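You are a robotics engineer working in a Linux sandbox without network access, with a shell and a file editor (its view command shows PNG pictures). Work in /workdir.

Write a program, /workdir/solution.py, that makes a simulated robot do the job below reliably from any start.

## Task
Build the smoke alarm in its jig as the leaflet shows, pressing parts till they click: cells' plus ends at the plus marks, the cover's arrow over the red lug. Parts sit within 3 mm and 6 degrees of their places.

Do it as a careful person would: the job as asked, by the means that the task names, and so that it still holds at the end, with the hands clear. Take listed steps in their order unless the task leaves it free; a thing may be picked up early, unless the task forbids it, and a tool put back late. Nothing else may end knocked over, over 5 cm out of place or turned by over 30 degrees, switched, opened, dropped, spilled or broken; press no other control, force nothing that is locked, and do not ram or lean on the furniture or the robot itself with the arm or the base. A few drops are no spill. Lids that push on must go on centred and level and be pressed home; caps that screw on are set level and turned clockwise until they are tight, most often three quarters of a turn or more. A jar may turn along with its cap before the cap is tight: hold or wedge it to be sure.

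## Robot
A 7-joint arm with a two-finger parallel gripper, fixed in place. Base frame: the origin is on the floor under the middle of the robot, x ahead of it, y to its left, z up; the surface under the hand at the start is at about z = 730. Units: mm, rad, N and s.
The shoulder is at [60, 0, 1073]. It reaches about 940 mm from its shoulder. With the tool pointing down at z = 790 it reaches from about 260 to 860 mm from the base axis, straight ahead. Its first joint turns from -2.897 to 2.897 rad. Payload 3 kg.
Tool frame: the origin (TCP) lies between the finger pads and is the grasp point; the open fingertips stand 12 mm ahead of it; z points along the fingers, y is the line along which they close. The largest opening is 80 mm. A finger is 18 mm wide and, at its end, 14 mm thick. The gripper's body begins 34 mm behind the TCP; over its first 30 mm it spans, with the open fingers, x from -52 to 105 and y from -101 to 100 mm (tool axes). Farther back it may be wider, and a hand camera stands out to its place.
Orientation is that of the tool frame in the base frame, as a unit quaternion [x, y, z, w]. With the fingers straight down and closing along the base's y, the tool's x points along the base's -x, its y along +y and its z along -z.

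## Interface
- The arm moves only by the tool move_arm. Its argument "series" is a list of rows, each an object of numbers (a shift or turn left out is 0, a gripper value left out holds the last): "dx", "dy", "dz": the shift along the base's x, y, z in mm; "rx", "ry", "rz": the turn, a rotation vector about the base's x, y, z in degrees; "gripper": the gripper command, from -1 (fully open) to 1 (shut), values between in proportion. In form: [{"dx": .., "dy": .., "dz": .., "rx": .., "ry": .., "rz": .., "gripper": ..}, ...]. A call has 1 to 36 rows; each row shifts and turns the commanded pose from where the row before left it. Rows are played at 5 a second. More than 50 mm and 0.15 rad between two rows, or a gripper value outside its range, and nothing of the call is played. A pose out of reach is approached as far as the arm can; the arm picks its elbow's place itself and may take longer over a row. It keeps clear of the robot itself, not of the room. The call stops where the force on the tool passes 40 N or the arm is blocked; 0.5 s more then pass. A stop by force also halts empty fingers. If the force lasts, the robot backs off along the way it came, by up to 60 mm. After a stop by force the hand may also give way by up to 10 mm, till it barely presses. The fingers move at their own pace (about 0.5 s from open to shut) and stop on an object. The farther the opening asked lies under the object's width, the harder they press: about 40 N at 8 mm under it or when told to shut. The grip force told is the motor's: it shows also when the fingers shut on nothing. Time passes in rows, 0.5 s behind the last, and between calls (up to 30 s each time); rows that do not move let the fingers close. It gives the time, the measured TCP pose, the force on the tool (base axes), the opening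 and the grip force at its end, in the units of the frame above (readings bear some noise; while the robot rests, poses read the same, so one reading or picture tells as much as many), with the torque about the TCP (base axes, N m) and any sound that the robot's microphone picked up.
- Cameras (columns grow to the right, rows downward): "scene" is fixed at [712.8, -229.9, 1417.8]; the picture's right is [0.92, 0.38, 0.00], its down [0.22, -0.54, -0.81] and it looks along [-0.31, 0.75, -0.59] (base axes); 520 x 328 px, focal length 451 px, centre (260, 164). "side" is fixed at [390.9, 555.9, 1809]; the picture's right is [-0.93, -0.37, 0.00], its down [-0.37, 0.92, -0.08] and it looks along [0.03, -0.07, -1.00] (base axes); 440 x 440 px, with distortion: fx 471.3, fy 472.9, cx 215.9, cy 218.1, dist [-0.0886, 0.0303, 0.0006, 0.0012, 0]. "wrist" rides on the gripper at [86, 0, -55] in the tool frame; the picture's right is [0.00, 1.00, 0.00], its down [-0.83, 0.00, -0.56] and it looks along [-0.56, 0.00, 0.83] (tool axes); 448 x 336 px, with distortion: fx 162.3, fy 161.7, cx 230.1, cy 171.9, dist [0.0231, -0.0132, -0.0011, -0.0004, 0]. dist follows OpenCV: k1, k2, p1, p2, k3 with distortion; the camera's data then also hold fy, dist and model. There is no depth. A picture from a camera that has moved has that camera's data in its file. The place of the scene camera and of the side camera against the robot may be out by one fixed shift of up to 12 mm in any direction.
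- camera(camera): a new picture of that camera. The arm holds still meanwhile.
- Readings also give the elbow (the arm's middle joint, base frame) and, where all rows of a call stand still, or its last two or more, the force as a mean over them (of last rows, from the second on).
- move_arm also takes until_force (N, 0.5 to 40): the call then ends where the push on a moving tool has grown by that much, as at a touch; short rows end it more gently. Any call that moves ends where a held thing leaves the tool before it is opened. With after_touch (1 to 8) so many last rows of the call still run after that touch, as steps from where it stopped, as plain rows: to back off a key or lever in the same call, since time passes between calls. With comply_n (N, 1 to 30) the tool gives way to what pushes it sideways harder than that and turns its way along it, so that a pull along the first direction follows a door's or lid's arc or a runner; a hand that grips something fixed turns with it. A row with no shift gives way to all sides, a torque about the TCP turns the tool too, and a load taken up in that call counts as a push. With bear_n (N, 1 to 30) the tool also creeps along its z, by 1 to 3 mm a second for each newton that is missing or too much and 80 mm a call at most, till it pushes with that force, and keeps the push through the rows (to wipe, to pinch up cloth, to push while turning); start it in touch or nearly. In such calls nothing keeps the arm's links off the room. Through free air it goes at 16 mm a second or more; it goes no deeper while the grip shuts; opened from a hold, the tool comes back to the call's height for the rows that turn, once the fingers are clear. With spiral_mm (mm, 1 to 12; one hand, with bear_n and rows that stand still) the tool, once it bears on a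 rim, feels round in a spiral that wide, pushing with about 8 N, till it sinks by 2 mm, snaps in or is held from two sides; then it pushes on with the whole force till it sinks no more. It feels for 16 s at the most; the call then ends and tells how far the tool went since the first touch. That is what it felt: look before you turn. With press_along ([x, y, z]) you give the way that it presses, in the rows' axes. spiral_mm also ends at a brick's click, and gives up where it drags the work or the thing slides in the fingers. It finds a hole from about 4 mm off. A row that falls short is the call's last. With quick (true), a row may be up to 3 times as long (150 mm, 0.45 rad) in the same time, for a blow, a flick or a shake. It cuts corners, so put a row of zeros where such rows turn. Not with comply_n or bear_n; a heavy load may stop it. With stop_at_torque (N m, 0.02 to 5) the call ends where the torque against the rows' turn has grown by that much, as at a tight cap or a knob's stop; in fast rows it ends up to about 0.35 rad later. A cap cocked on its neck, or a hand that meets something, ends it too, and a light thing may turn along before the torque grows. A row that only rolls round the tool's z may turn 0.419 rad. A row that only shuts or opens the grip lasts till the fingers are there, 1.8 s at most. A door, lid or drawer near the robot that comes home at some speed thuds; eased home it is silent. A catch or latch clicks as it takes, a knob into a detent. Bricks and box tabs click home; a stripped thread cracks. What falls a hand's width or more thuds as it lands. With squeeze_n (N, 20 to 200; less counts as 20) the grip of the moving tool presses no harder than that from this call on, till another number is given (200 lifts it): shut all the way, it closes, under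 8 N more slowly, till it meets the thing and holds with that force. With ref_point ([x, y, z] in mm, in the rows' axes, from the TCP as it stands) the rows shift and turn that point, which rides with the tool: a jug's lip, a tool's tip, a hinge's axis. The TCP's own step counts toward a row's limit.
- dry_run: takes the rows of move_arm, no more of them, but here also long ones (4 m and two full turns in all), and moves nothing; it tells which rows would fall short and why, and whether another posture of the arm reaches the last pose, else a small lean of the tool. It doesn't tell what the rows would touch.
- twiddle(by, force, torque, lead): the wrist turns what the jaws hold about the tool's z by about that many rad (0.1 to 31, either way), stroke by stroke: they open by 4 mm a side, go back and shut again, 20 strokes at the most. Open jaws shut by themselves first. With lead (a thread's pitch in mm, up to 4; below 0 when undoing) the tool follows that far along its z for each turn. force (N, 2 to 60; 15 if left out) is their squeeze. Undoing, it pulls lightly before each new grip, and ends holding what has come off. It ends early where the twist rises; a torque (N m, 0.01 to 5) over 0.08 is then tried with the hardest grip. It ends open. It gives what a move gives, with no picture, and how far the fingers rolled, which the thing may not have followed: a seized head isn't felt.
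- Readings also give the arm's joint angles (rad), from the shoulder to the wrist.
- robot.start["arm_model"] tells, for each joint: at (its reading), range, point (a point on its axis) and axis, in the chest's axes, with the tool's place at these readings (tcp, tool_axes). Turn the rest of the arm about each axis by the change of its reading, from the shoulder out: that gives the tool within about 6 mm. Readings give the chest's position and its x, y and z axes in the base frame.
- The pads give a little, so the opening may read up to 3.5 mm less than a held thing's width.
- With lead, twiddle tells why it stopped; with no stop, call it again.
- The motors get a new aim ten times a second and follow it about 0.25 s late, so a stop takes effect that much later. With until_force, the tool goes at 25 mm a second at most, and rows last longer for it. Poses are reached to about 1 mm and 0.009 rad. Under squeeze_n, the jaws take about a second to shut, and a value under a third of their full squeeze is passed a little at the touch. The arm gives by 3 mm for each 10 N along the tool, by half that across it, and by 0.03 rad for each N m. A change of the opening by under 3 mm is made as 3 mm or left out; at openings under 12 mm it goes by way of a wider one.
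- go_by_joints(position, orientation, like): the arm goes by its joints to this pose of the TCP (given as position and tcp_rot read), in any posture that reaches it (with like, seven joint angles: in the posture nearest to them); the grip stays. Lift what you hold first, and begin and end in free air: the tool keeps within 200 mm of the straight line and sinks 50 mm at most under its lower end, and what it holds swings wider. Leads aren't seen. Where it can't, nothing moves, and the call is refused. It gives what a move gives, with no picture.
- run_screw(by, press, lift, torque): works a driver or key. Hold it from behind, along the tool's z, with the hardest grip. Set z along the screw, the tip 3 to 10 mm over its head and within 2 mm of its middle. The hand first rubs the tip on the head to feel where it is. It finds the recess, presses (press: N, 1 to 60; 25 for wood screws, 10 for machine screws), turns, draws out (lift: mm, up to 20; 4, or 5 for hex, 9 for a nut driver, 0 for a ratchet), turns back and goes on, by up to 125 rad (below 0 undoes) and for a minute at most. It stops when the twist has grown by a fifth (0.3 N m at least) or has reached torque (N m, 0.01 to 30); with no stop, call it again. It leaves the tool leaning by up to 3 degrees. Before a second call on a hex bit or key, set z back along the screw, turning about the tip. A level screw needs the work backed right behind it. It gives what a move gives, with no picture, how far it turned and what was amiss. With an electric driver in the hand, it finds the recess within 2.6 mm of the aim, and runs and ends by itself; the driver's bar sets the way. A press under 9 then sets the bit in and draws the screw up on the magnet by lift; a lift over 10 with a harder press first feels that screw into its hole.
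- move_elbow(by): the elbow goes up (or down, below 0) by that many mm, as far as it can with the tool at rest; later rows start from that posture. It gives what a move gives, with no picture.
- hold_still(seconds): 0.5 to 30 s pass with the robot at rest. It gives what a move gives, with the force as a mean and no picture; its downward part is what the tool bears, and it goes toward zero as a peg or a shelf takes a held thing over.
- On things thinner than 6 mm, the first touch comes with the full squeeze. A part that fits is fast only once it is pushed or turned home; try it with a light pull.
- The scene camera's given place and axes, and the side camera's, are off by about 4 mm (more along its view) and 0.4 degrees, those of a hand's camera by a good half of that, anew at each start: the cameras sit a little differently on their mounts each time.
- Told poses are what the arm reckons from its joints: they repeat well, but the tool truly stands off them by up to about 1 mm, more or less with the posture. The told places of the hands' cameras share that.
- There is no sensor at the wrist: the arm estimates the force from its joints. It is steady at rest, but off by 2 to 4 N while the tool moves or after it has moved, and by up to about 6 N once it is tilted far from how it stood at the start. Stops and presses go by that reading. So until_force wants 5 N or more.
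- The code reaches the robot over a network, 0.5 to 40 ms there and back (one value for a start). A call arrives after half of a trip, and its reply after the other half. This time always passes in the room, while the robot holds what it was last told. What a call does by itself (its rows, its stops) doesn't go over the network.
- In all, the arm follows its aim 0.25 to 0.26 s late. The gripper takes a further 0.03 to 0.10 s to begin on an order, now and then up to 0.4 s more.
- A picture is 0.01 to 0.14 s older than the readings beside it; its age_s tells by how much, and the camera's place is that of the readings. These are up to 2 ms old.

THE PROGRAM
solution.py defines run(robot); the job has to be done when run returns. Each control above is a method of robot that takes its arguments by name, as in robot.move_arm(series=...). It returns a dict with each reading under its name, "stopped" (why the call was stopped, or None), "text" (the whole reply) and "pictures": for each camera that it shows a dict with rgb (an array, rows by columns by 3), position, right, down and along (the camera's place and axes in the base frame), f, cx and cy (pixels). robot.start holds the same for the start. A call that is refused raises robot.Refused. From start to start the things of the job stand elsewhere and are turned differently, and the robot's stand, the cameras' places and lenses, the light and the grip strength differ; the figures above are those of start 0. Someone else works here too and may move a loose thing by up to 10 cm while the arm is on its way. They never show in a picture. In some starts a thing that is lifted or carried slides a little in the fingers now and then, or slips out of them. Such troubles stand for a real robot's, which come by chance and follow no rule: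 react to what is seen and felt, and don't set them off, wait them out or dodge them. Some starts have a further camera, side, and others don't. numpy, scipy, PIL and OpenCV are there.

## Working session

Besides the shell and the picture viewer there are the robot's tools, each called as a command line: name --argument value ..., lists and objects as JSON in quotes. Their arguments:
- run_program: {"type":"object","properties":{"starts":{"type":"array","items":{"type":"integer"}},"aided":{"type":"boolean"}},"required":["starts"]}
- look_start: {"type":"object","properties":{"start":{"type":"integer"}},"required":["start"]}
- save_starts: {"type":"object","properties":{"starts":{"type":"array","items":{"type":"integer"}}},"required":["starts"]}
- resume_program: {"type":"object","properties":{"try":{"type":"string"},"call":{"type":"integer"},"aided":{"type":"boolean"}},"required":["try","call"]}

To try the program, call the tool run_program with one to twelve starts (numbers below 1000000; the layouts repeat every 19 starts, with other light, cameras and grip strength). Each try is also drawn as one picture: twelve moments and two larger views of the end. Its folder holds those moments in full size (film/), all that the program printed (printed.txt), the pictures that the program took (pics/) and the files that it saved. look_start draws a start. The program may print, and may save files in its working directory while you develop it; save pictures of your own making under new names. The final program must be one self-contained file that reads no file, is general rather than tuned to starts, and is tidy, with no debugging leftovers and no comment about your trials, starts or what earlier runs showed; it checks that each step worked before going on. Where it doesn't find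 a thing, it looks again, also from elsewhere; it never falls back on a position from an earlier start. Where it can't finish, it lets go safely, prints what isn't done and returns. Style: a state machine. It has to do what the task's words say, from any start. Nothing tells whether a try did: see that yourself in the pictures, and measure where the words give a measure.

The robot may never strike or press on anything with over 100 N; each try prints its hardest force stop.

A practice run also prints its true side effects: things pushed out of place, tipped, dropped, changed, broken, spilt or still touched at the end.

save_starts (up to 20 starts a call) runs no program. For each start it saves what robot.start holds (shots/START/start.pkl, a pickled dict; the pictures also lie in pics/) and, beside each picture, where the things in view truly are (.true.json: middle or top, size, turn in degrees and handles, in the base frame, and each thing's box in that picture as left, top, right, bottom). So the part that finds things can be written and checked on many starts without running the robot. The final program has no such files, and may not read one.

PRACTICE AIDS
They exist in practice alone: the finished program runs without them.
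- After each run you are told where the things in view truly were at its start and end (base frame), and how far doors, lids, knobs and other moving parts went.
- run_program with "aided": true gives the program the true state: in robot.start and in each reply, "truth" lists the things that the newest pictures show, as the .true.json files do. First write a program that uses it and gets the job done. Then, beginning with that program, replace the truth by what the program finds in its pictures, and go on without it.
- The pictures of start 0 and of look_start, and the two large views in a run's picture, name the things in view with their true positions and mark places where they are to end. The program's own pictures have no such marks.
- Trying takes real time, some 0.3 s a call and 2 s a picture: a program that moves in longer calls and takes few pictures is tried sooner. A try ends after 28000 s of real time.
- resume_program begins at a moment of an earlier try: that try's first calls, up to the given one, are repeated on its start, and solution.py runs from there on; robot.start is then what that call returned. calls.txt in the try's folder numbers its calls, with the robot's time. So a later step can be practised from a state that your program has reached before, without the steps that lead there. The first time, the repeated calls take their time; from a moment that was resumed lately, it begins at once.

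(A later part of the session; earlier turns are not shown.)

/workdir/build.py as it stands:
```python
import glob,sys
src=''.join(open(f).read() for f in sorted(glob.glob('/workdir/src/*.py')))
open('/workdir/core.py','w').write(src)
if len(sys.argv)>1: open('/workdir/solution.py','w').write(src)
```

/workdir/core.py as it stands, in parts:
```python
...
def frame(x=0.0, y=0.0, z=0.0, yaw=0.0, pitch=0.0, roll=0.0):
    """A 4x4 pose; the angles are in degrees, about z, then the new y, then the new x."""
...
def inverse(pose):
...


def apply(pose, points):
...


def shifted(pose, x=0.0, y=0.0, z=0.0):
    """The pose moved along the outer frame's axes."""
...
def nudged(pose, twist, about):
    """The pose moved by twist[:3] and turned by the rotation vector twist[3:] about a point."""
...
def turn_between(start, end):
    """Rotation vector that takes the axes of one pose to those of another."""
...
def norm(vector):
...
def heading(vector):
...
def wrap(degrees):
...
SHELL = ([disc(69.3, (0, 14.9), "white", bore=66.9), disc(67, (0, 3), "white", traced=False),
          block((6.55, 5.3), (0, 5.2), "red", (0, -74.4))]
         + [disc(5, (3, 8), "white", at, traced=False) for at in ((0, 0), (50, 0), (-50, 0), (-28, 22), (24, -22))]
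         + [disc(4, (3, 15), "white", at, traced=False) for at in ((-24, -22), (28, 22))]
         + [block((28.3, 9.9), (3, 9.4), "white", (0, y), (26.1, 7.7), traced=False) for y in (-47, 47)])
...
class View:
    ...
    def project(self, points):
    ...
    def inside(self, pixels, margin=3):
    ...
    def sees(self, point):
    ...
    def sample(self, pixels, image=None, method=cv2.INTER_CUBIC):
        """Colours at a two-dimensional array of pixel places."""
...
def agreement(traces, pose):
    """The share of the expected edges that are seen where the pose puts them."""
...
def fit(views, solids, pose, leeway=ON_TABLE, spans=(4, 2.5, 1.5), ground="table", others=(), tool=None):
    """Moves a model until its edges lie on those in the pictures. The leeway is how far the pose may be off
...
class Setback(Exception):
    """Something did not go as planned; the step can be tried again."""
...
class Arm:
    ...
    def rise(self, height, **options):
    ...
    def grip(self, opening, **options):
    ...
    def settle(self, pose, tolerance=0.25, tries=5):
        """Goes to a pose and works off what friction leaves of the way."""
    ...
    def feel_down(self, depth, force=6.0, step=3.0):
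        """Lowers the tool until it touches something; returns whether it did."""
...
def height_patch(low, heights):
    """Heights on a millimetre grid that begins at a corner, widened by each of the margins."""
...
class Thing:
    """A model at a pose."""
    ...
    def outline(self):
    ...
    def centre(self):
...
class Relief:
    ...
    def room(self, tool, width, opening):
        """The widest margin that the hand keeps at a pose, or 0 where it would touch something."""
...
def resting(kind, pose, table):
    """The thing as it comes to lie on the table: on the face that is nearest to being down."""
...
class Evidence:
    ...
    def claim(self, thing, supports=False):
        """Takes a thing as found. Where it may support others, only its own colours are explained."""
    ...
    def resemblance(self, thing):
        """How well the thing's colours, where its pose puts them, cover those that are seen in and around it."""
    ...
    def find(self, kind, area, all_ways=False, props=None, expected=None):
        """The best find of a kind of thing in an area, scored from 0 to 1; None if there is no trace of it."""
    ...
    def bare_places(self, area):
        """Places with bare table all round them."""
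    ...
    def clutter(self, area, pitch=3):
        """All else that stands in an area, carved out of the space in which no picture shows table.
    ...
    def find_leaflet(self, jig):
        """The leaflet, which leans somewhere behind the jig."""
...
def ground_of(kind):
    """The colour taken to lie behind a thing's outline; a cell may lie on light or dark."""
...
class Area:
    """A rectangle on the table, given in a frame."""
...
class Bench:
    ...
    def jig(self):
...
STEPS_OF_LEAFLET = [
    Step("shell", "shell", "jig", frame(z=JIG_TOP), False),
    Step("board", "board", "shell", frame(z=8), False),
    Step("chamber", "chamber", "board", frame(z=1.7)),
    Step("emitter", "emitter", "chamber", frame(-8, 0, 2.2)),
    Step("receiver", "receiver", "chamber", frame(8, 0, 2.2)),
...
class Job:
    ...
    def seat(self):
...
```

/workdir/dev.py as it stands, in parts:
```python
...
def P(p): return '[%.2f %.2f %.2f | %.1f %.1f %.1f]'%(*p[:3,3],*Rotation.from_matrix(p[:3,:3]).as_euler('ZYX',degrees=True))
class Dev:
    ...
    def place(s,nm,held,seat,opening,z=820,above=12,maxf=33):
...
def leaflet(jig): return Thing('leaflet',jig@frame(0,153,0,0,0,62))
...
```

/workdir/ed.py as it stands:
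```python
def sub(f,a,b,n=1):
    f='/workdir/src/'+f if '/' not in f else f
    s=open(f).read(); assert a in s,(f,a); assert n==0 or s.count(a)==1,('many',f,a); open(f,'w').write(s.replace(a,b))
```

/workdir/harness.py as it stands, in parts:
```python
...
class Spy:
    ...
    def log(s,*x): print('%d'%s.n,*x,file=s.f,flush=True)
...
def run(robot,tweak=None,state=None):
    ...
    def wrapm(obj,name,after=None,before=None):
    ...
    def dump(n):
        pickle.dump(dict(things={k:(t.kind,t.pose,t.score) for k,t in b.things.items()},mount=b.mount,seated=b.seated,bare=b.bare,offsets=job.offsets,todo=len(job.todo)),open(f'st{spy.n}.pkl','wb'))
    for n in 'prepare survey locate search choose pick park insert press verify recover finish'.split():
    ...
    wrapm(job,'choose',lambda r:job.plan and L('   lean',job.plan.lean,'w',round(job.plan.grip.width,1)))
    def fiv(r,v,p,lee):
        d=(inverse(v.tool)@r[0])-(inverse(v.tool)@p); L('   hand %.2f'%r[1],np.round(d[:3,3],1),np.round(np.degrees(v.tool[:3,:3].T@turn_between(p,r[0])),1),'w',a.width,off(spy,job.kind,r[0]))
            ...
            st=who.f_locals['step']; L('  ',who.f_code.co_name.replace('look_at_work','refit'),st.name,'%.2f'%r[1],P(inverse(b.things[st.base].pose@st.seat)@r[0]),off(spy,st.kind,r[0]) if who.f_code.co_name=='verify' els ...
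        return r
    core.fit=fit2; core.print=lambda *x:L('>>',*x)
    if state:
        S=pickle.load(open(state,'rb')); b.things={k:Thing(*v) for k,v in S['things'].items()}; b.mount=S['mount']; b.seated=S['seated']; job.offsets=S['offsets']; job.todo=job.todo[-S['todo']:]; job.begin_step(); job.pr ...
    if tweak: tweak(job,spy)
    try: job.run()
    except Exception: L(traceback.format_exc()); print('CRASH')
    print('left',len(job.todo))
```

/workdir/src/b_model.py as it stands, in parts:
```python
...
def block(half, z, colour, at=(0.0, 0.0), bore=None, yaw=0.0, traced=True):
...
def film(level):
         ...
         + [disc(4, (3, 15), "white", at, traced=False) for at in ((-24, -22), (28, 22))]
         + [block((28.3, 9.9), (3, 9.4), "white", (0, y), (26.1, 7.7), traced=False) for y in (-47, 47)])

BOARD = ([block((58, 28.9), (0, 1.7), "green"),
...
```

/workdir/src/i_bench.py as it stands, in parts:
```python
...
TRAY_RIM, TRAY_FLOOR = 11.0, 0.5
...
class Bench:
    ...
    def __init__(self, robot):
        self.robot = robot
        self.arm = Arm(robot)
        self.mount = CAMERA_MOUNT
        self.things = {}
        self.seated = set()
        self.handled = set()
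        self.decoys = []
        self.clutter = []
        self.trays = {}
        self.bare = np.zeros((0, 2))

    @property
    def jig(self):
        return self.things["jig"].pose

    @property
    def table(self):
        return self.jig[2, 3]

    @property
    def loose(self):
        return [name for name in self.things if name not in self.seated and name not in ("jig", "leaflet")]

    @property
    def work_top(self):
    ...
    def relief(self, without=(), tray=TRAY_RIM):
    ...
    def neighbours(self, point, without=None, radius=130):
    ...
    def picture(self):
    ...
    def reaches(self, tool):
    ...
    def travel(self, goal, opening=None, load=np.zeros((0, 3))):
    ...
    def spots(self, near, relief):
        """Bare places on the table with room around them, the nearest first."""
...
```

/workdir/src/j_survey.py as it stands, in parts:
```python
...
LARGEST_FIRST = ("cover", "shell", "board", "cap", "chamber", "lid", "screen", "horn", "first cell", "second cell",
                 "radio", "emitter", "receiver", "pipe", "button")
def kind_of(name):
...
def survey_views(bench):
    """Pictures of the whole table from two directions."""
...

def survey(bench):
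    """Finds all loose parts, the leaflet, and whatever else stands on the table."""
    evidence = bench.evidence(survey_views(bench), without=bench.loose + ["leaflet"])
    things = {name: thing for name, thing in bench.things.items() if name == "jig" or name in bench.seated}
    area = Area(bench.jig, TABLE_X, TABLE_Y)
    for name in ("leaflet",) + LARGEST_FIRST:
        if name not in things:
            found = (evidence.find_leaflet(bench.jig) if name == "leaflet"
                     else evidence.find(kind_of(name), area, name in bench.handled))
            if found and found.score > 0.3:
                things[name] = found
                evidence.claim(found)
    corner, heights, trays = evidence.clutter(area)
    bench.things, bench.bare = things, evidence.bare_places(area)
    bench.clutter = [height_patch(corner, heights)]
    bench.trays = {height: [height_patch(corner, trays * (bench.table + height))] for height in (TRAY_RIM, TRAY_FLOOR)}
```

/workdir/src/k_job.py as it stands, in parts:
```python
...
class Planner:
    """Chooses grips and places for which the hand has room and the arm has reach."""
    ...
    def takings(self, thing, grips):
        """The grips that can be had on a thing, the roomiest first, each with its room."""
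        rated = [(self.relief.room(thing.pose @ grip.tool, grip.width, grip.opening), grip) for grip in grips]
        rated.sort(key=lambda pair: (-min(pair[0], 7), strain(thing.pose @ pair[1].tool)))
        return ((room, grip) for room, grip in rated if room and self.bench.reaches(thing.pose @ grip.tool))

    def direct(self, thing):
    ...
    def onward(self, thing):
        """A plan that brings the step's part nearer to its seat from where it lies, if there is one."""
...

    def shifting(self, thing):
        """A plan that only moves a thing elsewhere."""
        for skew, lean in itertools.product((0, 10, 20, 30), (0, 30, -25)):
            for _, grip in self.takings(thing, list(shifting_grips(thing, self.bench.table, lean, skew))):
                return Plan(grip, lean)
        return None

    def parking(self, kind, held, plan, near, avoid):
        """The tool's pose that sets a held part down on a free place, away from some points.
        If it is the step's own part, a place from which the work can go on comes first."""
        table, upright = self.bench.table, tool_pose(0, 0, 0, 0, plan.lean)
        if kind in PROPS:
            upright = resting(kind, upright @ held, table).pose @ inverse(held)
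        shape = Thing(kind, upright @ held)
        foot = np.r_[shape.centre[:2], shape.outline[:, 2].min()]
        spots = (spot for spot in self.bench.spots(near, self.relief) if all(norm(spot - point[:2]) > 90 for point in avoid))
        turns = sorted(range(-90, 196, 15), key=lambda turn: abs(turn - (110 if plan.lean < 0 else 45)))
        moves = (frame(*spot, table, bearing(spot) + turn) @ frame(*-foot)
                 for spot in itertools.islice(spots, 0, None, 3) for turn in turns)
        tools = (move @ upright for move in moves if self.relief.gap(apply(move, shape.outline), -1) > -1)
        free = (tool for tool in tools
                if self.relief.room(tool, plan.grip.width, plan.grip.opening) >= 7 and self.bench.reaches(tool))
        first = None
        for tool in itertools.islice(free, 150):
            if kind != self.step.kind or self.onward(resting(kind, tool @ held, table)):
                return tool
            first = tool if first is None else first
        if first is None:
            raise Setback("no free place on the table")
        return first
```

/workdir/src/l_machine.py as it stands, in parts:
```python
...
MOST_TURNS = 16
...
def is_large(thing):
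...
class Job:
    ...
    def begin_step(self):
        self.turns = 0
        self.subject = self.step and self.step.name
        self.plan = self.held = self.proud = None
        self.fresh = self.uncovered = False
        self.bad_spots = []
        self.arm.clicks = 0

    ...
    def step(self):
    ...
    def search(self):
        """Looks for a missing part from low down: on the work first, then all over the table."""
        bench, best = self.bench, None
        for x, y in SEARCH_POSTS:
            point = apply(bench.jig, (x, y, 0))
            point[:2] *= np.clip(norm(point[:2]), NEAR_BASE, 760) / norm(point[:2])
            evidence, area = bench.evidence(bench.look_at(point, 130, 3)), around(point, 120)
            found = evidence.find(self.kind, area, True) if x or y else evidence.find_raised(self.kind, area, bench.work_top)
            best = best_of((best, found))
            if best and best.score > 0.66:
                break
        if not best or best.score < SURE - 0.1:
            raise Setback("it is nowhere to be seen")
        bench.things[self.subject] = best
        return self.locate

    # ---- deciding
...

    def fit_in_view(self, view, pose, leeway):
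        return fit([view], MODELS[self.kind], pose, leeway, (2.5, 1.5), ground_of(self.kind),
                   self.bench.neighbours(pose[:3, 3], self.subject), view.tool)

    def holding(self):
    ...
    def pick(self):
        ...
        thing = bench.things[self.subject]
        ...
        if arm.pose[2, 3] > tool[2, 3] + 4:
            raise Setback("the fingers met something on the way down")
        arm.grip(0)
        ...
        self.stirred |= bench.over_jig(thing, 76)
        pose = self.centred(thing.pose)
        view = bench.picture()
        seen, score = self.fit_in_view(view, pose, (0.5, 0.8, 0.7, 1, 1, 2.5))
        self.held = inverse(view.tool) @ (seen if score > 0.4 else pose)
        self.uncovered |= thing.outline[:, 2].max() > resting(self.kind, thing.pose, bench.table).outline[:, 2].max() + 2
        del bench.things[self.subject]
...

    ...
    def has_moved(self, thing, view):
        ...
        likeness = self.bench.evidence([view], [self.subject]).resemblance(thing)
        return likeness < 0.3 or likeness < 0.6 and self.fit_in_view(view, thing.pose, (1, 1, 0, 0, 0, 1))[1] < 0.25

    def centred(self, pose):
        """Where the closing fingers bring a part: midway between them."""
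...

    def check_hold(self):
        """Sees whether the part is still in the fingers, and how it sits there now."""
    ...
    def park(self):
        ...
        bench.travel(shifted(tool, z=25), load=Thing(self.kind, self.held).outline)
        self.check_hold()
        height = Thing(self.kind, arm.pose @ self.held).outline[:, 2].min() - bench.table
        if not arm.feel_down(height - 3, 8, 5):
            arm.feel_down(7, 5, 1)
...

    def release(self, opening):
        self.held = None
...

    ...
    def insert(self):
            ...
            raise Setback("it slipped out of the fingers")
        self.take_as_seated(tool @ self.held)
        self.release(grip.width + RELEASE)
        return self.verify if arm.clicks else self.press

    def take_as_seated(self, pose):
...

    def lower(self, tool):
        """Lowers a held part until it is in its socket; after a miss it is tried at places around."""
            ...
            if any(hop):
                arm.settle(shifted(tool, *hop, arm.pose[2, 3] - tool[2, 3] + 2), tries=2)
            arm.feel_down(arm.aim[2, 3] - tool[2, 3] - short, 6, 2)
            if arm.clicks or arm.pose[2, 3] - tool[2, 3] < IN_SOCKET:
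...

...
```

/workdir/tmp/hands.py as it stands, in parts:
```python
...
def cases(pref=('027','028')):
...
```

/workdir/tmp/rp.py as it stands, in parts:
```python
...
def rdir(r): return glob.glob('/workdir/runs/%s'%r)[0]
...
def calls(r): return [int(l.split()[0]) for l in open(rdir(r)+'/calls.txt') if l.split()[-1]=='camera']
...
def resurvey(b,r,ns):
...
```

View /workdir/tmp/a.png

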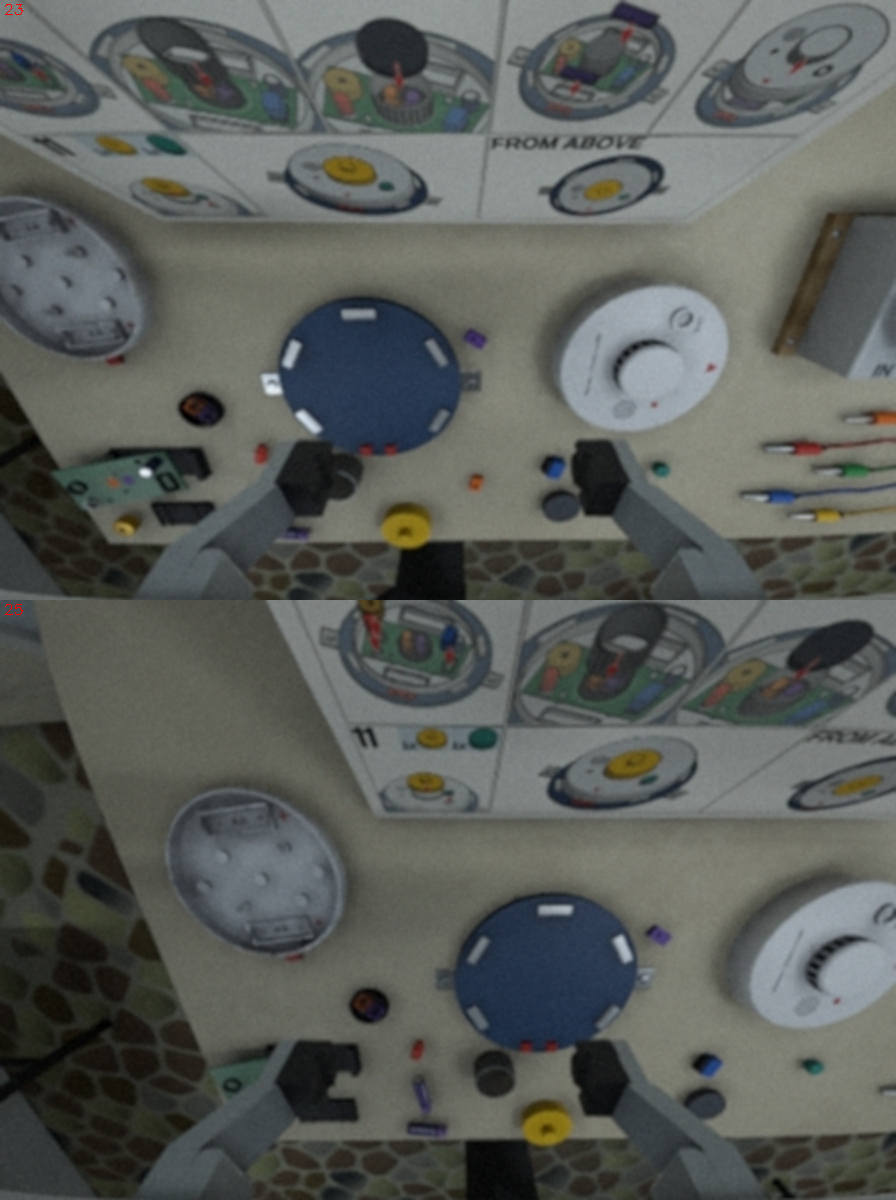

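```bash
cd /workdir && python3 - <<'EOF'
from ed import sub
s=open('src/j_survey.py').read()
a=s.index('def survey(bench):')
s=s[:a]+'''def survey(bench):
    """Finds all loose parts, the clearest first, and the leaflet."""
    bench.overview = survey_views(bench)
    earlier = {name: bench.things.pop(name).pose for name in bench.loose}
    evidence = bench.evidence(bench.overview, without=["leaflet"])
    bench.things["leaflet"] = evidence.find_leaflet(bench.jig)
    evidence.claim(bench.things["leaflet"])
    for least, name in itertools.product((0.5, 0.3), LARGEST_FIRST):
        if name not in bench.things:
            found = evidence.find(kind_of(name), bench.top, name in bench.handled, expected=earlier.get(name))
            if found and found.score > least:
                bench.things[name] = found
                evidence.claim(found)
    map_clutter(bench)


def map_clutter(bench):
    """Maps whatever else the survey's pictures show on the table, and where the table is bare."""
    evidence = bench.evidence(bench.overview)
    corner, heights, trays = evidence.clutter(bench.top)
    bench.bare = evidence.bare_places(bench.top)
    bench.clutter = [height_patch(corner, heights)]
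    bench.trays = {height: [height_patch(corner, trays * (bench.table + height))] for height in (TRAY_RIM, TRAY_FLOOR)}
'''
open('src/j_survey.py','w').write(s)
sub('i_bench.py','''        self.decoys = []
''','''        self.decoys = []
        self.failed_grips = []
        self.overview = []
''')
sub('i_bench.py','''    @property
    def loose(self):''','''    @property
    def top(self):
        return Area(self.jig, TABLE_X, TABLE_Y)

    @property
    def loose(self):''')
# planner
sub('k_job.py','''        return ((room, grip) for room, grip in rated if room and self.bench.reaches(thing.pose @ grip.tool))
''','''        return ((room, grip) for room, grip in rated if room and self.untried(thing.pose @ grip.tool)
                and self.bench.reaches(thing.pose @ grip.tool))

    def untried(self, tool):
        """Whether a pose of the fingers differs from all at which they have been hindered."""
        return not any(norm(tool[:3, 3] - other[:3, 3]) < 8 and abs(tool[:3, 1] @ other[:3, 1]) > 0.87
                       and tool[:3, 2] @ other[:3, 2] > 0.95 for other in self.bench.failed_grips)
''')
sub('k_job.py','''    def shifting(self, thing):''','''    def surely_onward(self, thing):
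        """Whether the work can go on even if the part comes to lie a little off."""
        outward = np.r_[thing.centre[:2] / norm(thing.centre[:2]), 0]
        return all(self.onward(Thing(thing.kind, nudged(thing.pose, np.r_[shift * outward, 0, 0, turn], thing.centre)))
                   for shift, turn in ((-10, -0.15), (10, 0.15), (-10, 0.15), (10, -0.15)))

    def shifting(self, thing):''')
sub('k_job.py','''        spots = (spot for spot in self.bench.spots(near, self.relief) if all(norm(spot - point[:2]) > 90 for point in avoid))''',
'''        spots = (spot for spot in self.bench.spots(near, self.relief)
                 if all(norm(spot - point[:2]) > distance for point, distance in avoid))''')
sub('k_job.py','''                if self.relief.room(tool, plan.grip.width, plan.grip.opening) >= 7 and self.bench.reaches(tool))''',
'''                if self.relief.room(shifted(tool, z=2), plan.grip.width, plan.grip.opening) >= 7 and self.bench.reaches(tool))''')
sub('k_job.py','self.onward(resting(kind, tool @ held, table)):','self.surely_onward(resting(kind, tool @ held, table)):')
sub('k_job.py','on a free place, away from some points.','on a free place, at given distances from some points.')
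# machine
sub('l_machine.py','''        self.bad_spots = []
''','''        self.clearness = 0.0
        self.tried_spots = []
        self.bench.failed_grips.clear()
''')
sub('l_machine.py','''        bench.things[self.subject] = best
        return self.locate''','''        bench.things[self.subject] = best
        map_clutter(bench)
        return self.locate''')
sub('l_machine.py','''    def fit_in_view(self, view, pose, leeway):
        return fit([view], MODELS[self.kind], pose, leeway, (2.5, 1.5), ground_of(self.kind),
                   self.bench.neighbours(pose[:3, 3], self.subject), view.tool)
''','''    def fit_in_view(self, view, held, leeway, spans=(4, 2.5, 1.5)):
        """Fits the part's pose in the tool's frame to a picture; returns it with its agreement."""
        pose, score = fit([view], MODELS[self.kind], view.tool @ held, leeway, spans, ground_of(self.kind),
                          self.bench.neighbours(view.tool[:3, 3], self.subject), view.tool)
        return inverse(view.tool) @ pose, score
''')
sub('l_machine.py','''            raise Setback("the fingers met something on the way down")''','''            bench.failed_grips.append(tool)
            raise Setback("the fingers met something on the way down")''')
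sub('l_machine.py','''        pose = self.centred(thing.pose)
        view = bench.picture()
        seen, score = self.fit_in_view(view, pose, (0.5, 0.8, 0.7, 1, 1, 2.5))
        self.held = inverse(view.tool) @ (seen if score > 0.4 else pose)
''','''        self.see_hold(thing.pose)
''')
sub('l_machine.py','''self.fit_in_view(view, thing.pose, (1, 1, 0, 0, 0, 1))[1] < 0.25''','''self.fit_in_view(
            view, inverse(view.tool) @ thing.pose, (1, 1, 0, 0, 0, 1), (2.5, 1.5))[1] < 0.25''')
s=open('src/l_machine.py').read()
a=s.index('    def centred(self, pose):'); b=s.index('    def release(self, opening):')
s=s[:a]+'''    def see_hold(self, pose):
        """Sees how the part sits in the fingers, which centre it and may turn it as they close."""
        view = self.bench.picture()
        held = inverse(view.tool) @ pose
        held = shifted(held, y=-(held @ self.plan.grip.tool)[1, 3])
        turns = (0, -3, 3) if is_large(Thing(self.kind, pose)) else (0,)
        fits = [self.fit_in_view(view, frame(yaw=turn) @ held, (0.5, 0.8, 0.7, 1, 1, 2.5)) for turn in turns]
        seen, self.clearness = max(fits, key=lambda pair: pair[1])
        self.held = seen if self.clearness > 0.4 else held

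    def follow_slide(self):
        """Checks that the part is still in the fingers, and follows it if it has slid there.
        Returns whether it was seen."""
        if not self.holding():
            raise Setback("it slipped out of the fingers")
        view = self.bench.picture()
        unmoved = self.fit_in_view(view, self.held, (0.05,) * 6, (1.5,))[1]
        for slide in (0, 4, 8):
            seen, score = self.fit_in_view(view, shifted(self.held, z=slide), (0.2, 0.3, 1.5, 2, 3, 1))
            if score > 0.45 and score > unmoved + 0.2:
                self.held = seen
                return True
            if unmoved > 0.4 * self.clearness:
                return True
        return False

    def park(self):
        """Sets the part down on a free place."""
        bench, arm = self.bench, self.arm
        avoid = self.tried_spots + [(bench.things[name].centre, 90) for name in bench.loose if name == self.step.name]
        tool = Planner(bench, self.step, ()).parking(self.kind, self.held, self.plan, arm.pose[:3, 3], avoid)
        self.tried_spots.append((tool[:3, 3], 40))
        bench.travel(shifted(tool, z=28), load=Thing(self.kind, self.held).outline)
        doubt = 4 if self.follow_slide() and self.turns < MOST_TURNS / 2 else 14

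        def height():
            return Thing(self.kind, arm.pose @ self.held).outline[:, 2].min() - bench.table

        borne = arm.feel_down(height() - 3, 8, 5) or arm.feel_down(13, 5, 1)
        if not self.holding():
            raise Setback("it slipped out of the fingers")
        if not borne or height() > doubt:
            raise Setback("the table was not felt where it was to go")
        bench.things[self.subject] = resting(self.kind, arm.pose @ self.held, bench.table)
        self.release(self.plan.grip.opening)
        self.subject = self.step.name
        return self.locate

'''+s[b:]
open('src/l_machine.py','w').write(s)
sub('l_machine.py','''        self.check_hold()
        tool = seat @ inverse(self.held)
''','''        seen = self.follow_slide()
        tool = seat @ inverse(self.held)
        if not seen or tool[2, 2] > -0.99:
            raise Setback("it has slid in the fingers")
''')
sub('l_machine.py','''                arm.settle(shifted(tool, *hop, arm.pose[2, 3] - tool[2, 3] + 2), tries=2)
''','''                arm.rise(2.5)
                arm.settle(shifted(tool, *hop, arm.aim[2, 3] - tool[2, 3]), tries=3)
''')
EOF
grep -n "refit cover\|verify cap\|verify button" runs/027_start4[01]/log.txt runs/028_start48/log.txt | cut -c1-170
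```

```text
runs/027_start40/log.txt:316:801    refit cover 0.85 [0.05 0.52 0.00 | 0.4 0.0 0.0] 
runs/027_start40/log.txt:332:839    refit cover 0.83 [0.18 1.88 0.00 | 0.9 0.0 0.0] 
runs/027_start40/log.txt:333:839    verify button 0.80 [0.60 -0.27 0.52 | 45.1 0.7 0.1] truth d[-0.7  0.6  0. ] yaw 76.0 tilt 0 z[776.0, 789.0]
runs/027_start40/log.txt:352:883    refit cover 0.83 [0.42 1.29 0.00 | 0.7 0.0 0.0] 
runs/027_start40/log.txt:353:883    verify cap 0.93 [-0.03 0.02 -0.36 | 75.5 0.5 0.2] truth d[-1.6  0.8  1. ] yaw 156.0 tilt 0 z[777.0, 805.0]
runs/027_start41/log.txt:356:871    refit cover 0.91 [-0.59 0.22 0.00 | 0.7 0.0 0.0] 
runs/027_start41/log.txt:372:910    refit cover 0.92 [-0.87 -0.02 0.00 | 0.4 0.0 0.0] 
runs/027_start41/log.txt:373:910    verify button 0.67 [0.96 -0.15 -0.23 | 46.2 0.8 0.3] truth d[0.2 0.  0.8] yaw -143.0 tilt 0 z[776.0, 789.0]
runs/027_start41/log.txt:401:982    refit cover 0.92 [-0.89 -0.10 0.00 | 0.5 0.0 0.0] 
runs/027_start41/log.txt:402:982    verify cap 0.97 [0.09 0.00 0.19 | 75.1 0.3 0.2] truth d[0.5 0.1 0.4] yaw -19.0 tilt 0 z[777.0, 805.0]
runs/028_start48/log.txt:427:984    refit cover 0.87 [0.39 -0.31 0.00 | 0.1 0.0 0.0] 
runs/028_start48/log.txt:444:1018    refit cover 0.92 [0.55 -0.24 0.00 | -0.5 0.0 0.0] 
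runs/028_start48/log.txt:445:1018    verify button 0.62 [0.80 0.00 0.35 | 91.8 0.3 0.5] truth d[ 0.5  0.8 -0. ] yaw -66.0 tilt 0 z[776.0, 789.0]
runs/028_start48/log.txt:463:1061    refit cover 0.91 [1.52 1.22 0.00 | -0.6 0.0 0.0] 
runs/028_start48/log.txt:464:1061    verify cap 0.99 [0.02 0.06 0.58 | 75.0 0.3 -0.1] truth d[ 0.5  0.8 -0.2] yaw -53.0 tilt 0 z[777.0, 805.0]
```

```bash
cd /workdir && python3 - <<'EOF'
from ed import sub
sub('l_machine.py','''        self.take_as_seated(tool @ self.held)
        self.release''','''        self.take_as_seated(tool @ self.held)
        if self.kind in ("cover", "cap"):
            self.centre_work()
        self.release''')
sub('l_machine.py','''    def lower(self, tool):''','''    def centre_work(self):
        """Slides the work, which has some play in the jig, to the jig's middle by the part that is held on its axis."""
        off = self.bench.jig[:2, 3] - (self.arm.pose @ self.held)[:2, 3]
        if norm(off) > 0.8:
            self.arm.settle(shifted(self.arm.pose, *off))
            for name in {"shell", "cover", self.subject}:
                self.offsets[name][:2, 3] = 0

    def lower(self, tool):''')
EOF
python3 build.py; cd tmp; cat > t27.py <<'EOF'
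from hands import *
acc=[];s=6
y,x=np.mgrid[82:-82:-1/s,-75:75:1/s]
for c in cases():
    if c['name']!='shell' or c['pick']>60: continue
    b,S=bench(c['r'],c['st']); ns=[n for n in calls(c['r']) if c['st']<n<c['pick']][:3]
    V=[view(c['r'],n,40,b.mount) for n in ns]
    p,sc=fit(V,SHELL,c['pose'],(1,1,0,0,0,2),(2.5,1.5))
    for v in V:
        px=v.project(apply(p,np.stack([x,y,3+0*x],-1))); w=(v.inside(px)*v.sample(px,v.unblocked,cv2.INTER_NEAREST))[...,None]
        acc.append((v.sample(px)*w,w))
m=sum(a for a,w in acc)/(sum(w for a,w in acc)+1e-6)
red=np.clip(m[...,0]-(m[...,1]+m[...,2])/2+.1,0,9)*(np.hypot(x,y)<62)
lab,n=ndimage.label(red>.12)
for k in range(1,n+1):
    q=lab==k
    if q.sum()>50: print((x[q]*red[q]).sum()/red[q].sum(),(y[q]*red[q]).sum()/red[q].sum(),np.ptp(x[q]),np.ptp(y[q]),m[q][red[q].argmax()])
cv2.imwrite('a.png',np.clip(m[...,::-1]*190,0,255).astype(np.uint8))
EOF
OMP_NUM_THREADS=1 python3 t27.py
```

```text
34.92742841827381 46.047857683680945 7.5 7.5 [0.7577828  0.3756833  0.42613032]
35.01755400700136 -44.680356216906155 7.333333333333329 7.666666666666671 [0.72870994 0.36695415 0.41220662]
```

View /workdir/tmp/a.png

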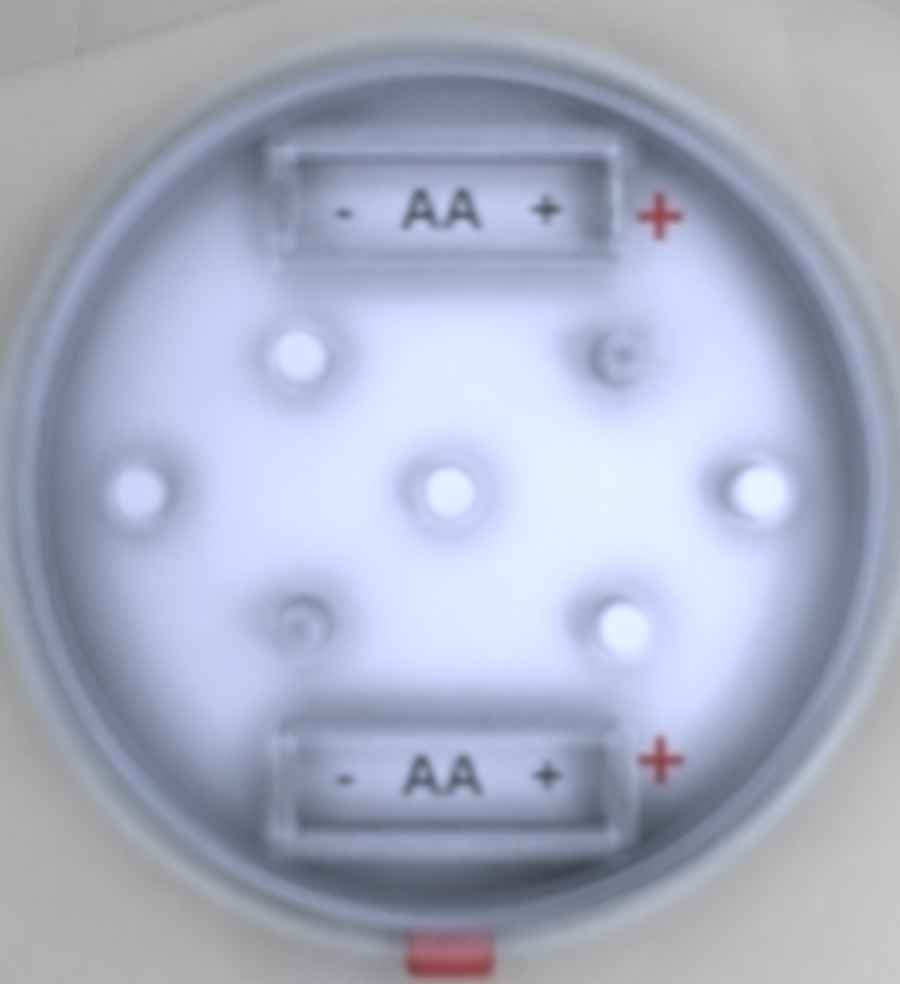

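```bash
cd /workdir/tmp; cat > t28.py <<'EOF'
from hands import *
PLUS=[block(half, film(3), "red", at) for at in ((35, 46), (35, -44.7)) for half in ((3.8, 0.9), (0.9, 3.8))]
for D in sorted(glob.glob('/workdir/runs/02[78]*')):
    r=D.split('/')[-1]
    if '42' in r: continue
    L=open(D+'/log.txt').read().split('\n'); i=[k for k,l in enumerate(L) if l.endswith('shell: seated')][0]; n=int(L[i].split()[0])
    ty=float(L[i-1].split('yaw')[1].split()[0]); b,S=bench(r,n)
    V=[view(r,c,40,b.mount) for c in [c for c in calls(r) if c<=n][-2:]]; seat=b.jig@frame(z=10); s=r[-2:]+' truth %.1f'%wrap(ty-heading(seat[:3,0]))
    for M in (SHELL,SHELL+PLUS):
        s+=' |'
        for y in (-1.5,0,1.5):
            p,sc=fit(V,M,seat@frame(yaw=y),(1.5,1.5,0,0,0,2),(3,2,1.5),others=b.neighbours(seat[:3,3],'shell')); s+=' %.1f'%wrap(heading(p[:3,0])-heading(seat[:3,0]))
        s+=' (%.2f)'%sc
    print(s)
EOF
OMP_NUM_THREADS=1 python3 t28.py
```

```text
39 truth 0.0 | -1.4 -0.0 1.2 (0.93) | 0.5 0.5 0.5 (0.90)
40 truth -3.0 | -1.5 0.1 1.5 (0.35) | -3.1 0.6 0.7 (0.30)
41 truth 0.1 | -0.9 -1.0 0.9 (0.93) | 0.2 0.3 0.3 (0.93)
43 truth -0.0 | -0.7 0.4 0.5 (0.81) | -0.2 -0.2 -0.2 (0.79)
44 truth 0.0 | -1.6 0.7 1.0 (0.87) | 0.3 0.4 0.4 (0.82)
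45 truth -0.0 | -0.8 0.2 1.7 (0.83) | 0.3 0.3 0.4 (0.84)
46 truth 0.0 | 2.1 3.6 -0.7 (0.93) | 0.1 0.2 3.9 (0.68)
47 truth -0.1 | 0.0 0.1 1.1 (0.85) | 0.2 0.3 0.3 (0.84)
48 truth -1.0 | -1.4 -0.3 0.8 (0.91) | -0.6 -0.6 -0.6 (0.92)
49 truth 1.0 | -1.4 -0.2 1.0 (0.92) | 0.6 0.6 0.7 (0.85)
50 truth 0.2 | -0.7 -0.1 1.9 (0.90) | 0.5 0.5 0.5 (0.90)
```

```bash
cd /workdir && python3 - <<'EOF'
from ed import sub
sub('b_model.py','''traced=False) for y in (-47, 47)])''','''traced=False) for y in (-47, 47)]
         + [block(half, film(3), "red", (35, y)) for y in (46, -44.7) for half in ((3.8, 0.9), (0.9, 3.8))])''')
s=open('harness.py').read()
a=s.index('    def fiv('); b=s.index('    ref=[0]')
s=s[:a]+'''    last=[None]; seen=[]
    wrapm(b,'picture',lambda r:last.__setitem__(0,r))
    wrapm(job,'fit_in_view',lambda r,*x:seen.append(r[1]))
    h0=[None]
    def hb(*x): seen.clear(); h0[0]=job.held if not x else None
    def ha(r,*x):
        v=last[0]; p=h0[0] if not x else inverse(v.tool)@x[0]
        L('   hand %.2f'%max(seen),np.round((job.held-p)[:3,3],1),np.round(np.degrees(turn_between(p,job.held)),1),'w',a.width,np.round(seen,2),off(spy,job.kind,v.tool@job.held))
    wrapm(job,'see_hold',ha,hb); wrapm(job,'follow_slide',ha,hb)
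    wrapm(job,'has_moved',lambda r,t,v:L('   moved',r,'%.2f'%(b.evidence([v],[job.subject]).resemblance(t) if v.sees(t.centre) else -1),off(spy,job.kind,t.pose)))
    wrapm(job,'centre_work',lambda r:L('   centred',((a.pose@job.held)[:2,3]-b.jig[:2,3]).round(1),a.force.round(0)),lambda:L('   off',((a.pose@job.held)[:2,3]-b.jig[:2,3]).round(1)))
'''+s[b:]
s=s.replace("bare=b.bare,","bare=b.bare,handled=b.handled,")
s=s.replace("    print('left',len(job.todo))","    print('left',len(job.todo),'jig',b.jig[:2,3].round(1) if 'jig' in b.things else '')")
open('harness.py','w').write(s)
EOF
python3 build.py; printf "import sys; sys.path.insert(0,'/workdir')\nfrom harness import run\n" > solution.py; python3 -m pyflakes core.py 2>/dev/null | head; cd tmp; cat > t29.py <<'EOF'
# offline: the parking failures of run 028
from hands import *
import time
for x,name in (('028_start43','radio'),('028_start45','pipe'),('028_start50','second cell'),('028_start48','receiver')):
    C=[c for c in cases((x,)) if c['name']==name]; c=C[0] if '48' in x else C[-1]
    sv=max(int(l.split()[0]) for l in open(rdir(x)+'/log.txt') if ' SURVEY ' in l and int(l.split()[0])<c['st'])
    b,S=bench(x,sv); resurvey(b,x,[n for n in calls(x) if n>sv][:8]); b2,S=bench(x,c['st']); b.things,b.seated=b2.things,b2.seated
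    step=[s for s in STEPS_OF_LEAFLET if s.name==name][0]; t=Thing(step.kind,c['pose']); 
    for k in range(4):
        b.things[name]=t; pl=Planner(b,step,(name,)); plan=pl.onward(t) or Planner(b,step,(name,),TRAY_FLOOR).onward(t) or pl.shifting(t) or Planner(b,step,(name,),TRAY_FLOOR).shifting(t)
        print(x,name,P(t.pose),'lean',plan and plan.lean,end=' ')
        if plan.lean is None: print(); break
        del b.things[name]; t0=time.time(); held=inverse(plan.grip.tool)
        tool=Planner(b,step,()).parking(step.kind,held,plan,t.centre,[]); t=resting(step.kind,tool@held,b.table); print('t %.1f'%(time.time()-t0))
EOF
OMP_NUM_THREADS=1 python3 t29.py
```

```text
028_start43 radio [151.37 622.62 736.20 | -11.9 90.0 0.0] lean 50.0 t 0.1
028_start43 radio [180.19 664.98 729.90 | -40.3 0.0 -0.0] lean None 
028_start45 pipe [322.11 653.69 734.76 | -103.1 90.0 0.0] lean 50.0 t 0.2
028_start45 pipe [349.81 621.22 729.30 | 170.0 0.0 0.0] lean None 
028_start50 second cell [135.50 482.43 736.72 | 69.6 90.0 0.0] lean None 
028_start48 receiver [323.06 356.56 734.27 | -19.4 90.0 0.0] lean 0 t 0.1
028_start48 receiver [350.42 337.91 734.27 | -41.9 90.0 0.0] lean 50.0 t 0.1
028_start48 receiver [357.31 331.74 730.30 | 18.1 0.0 -0.0] lean None 
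```

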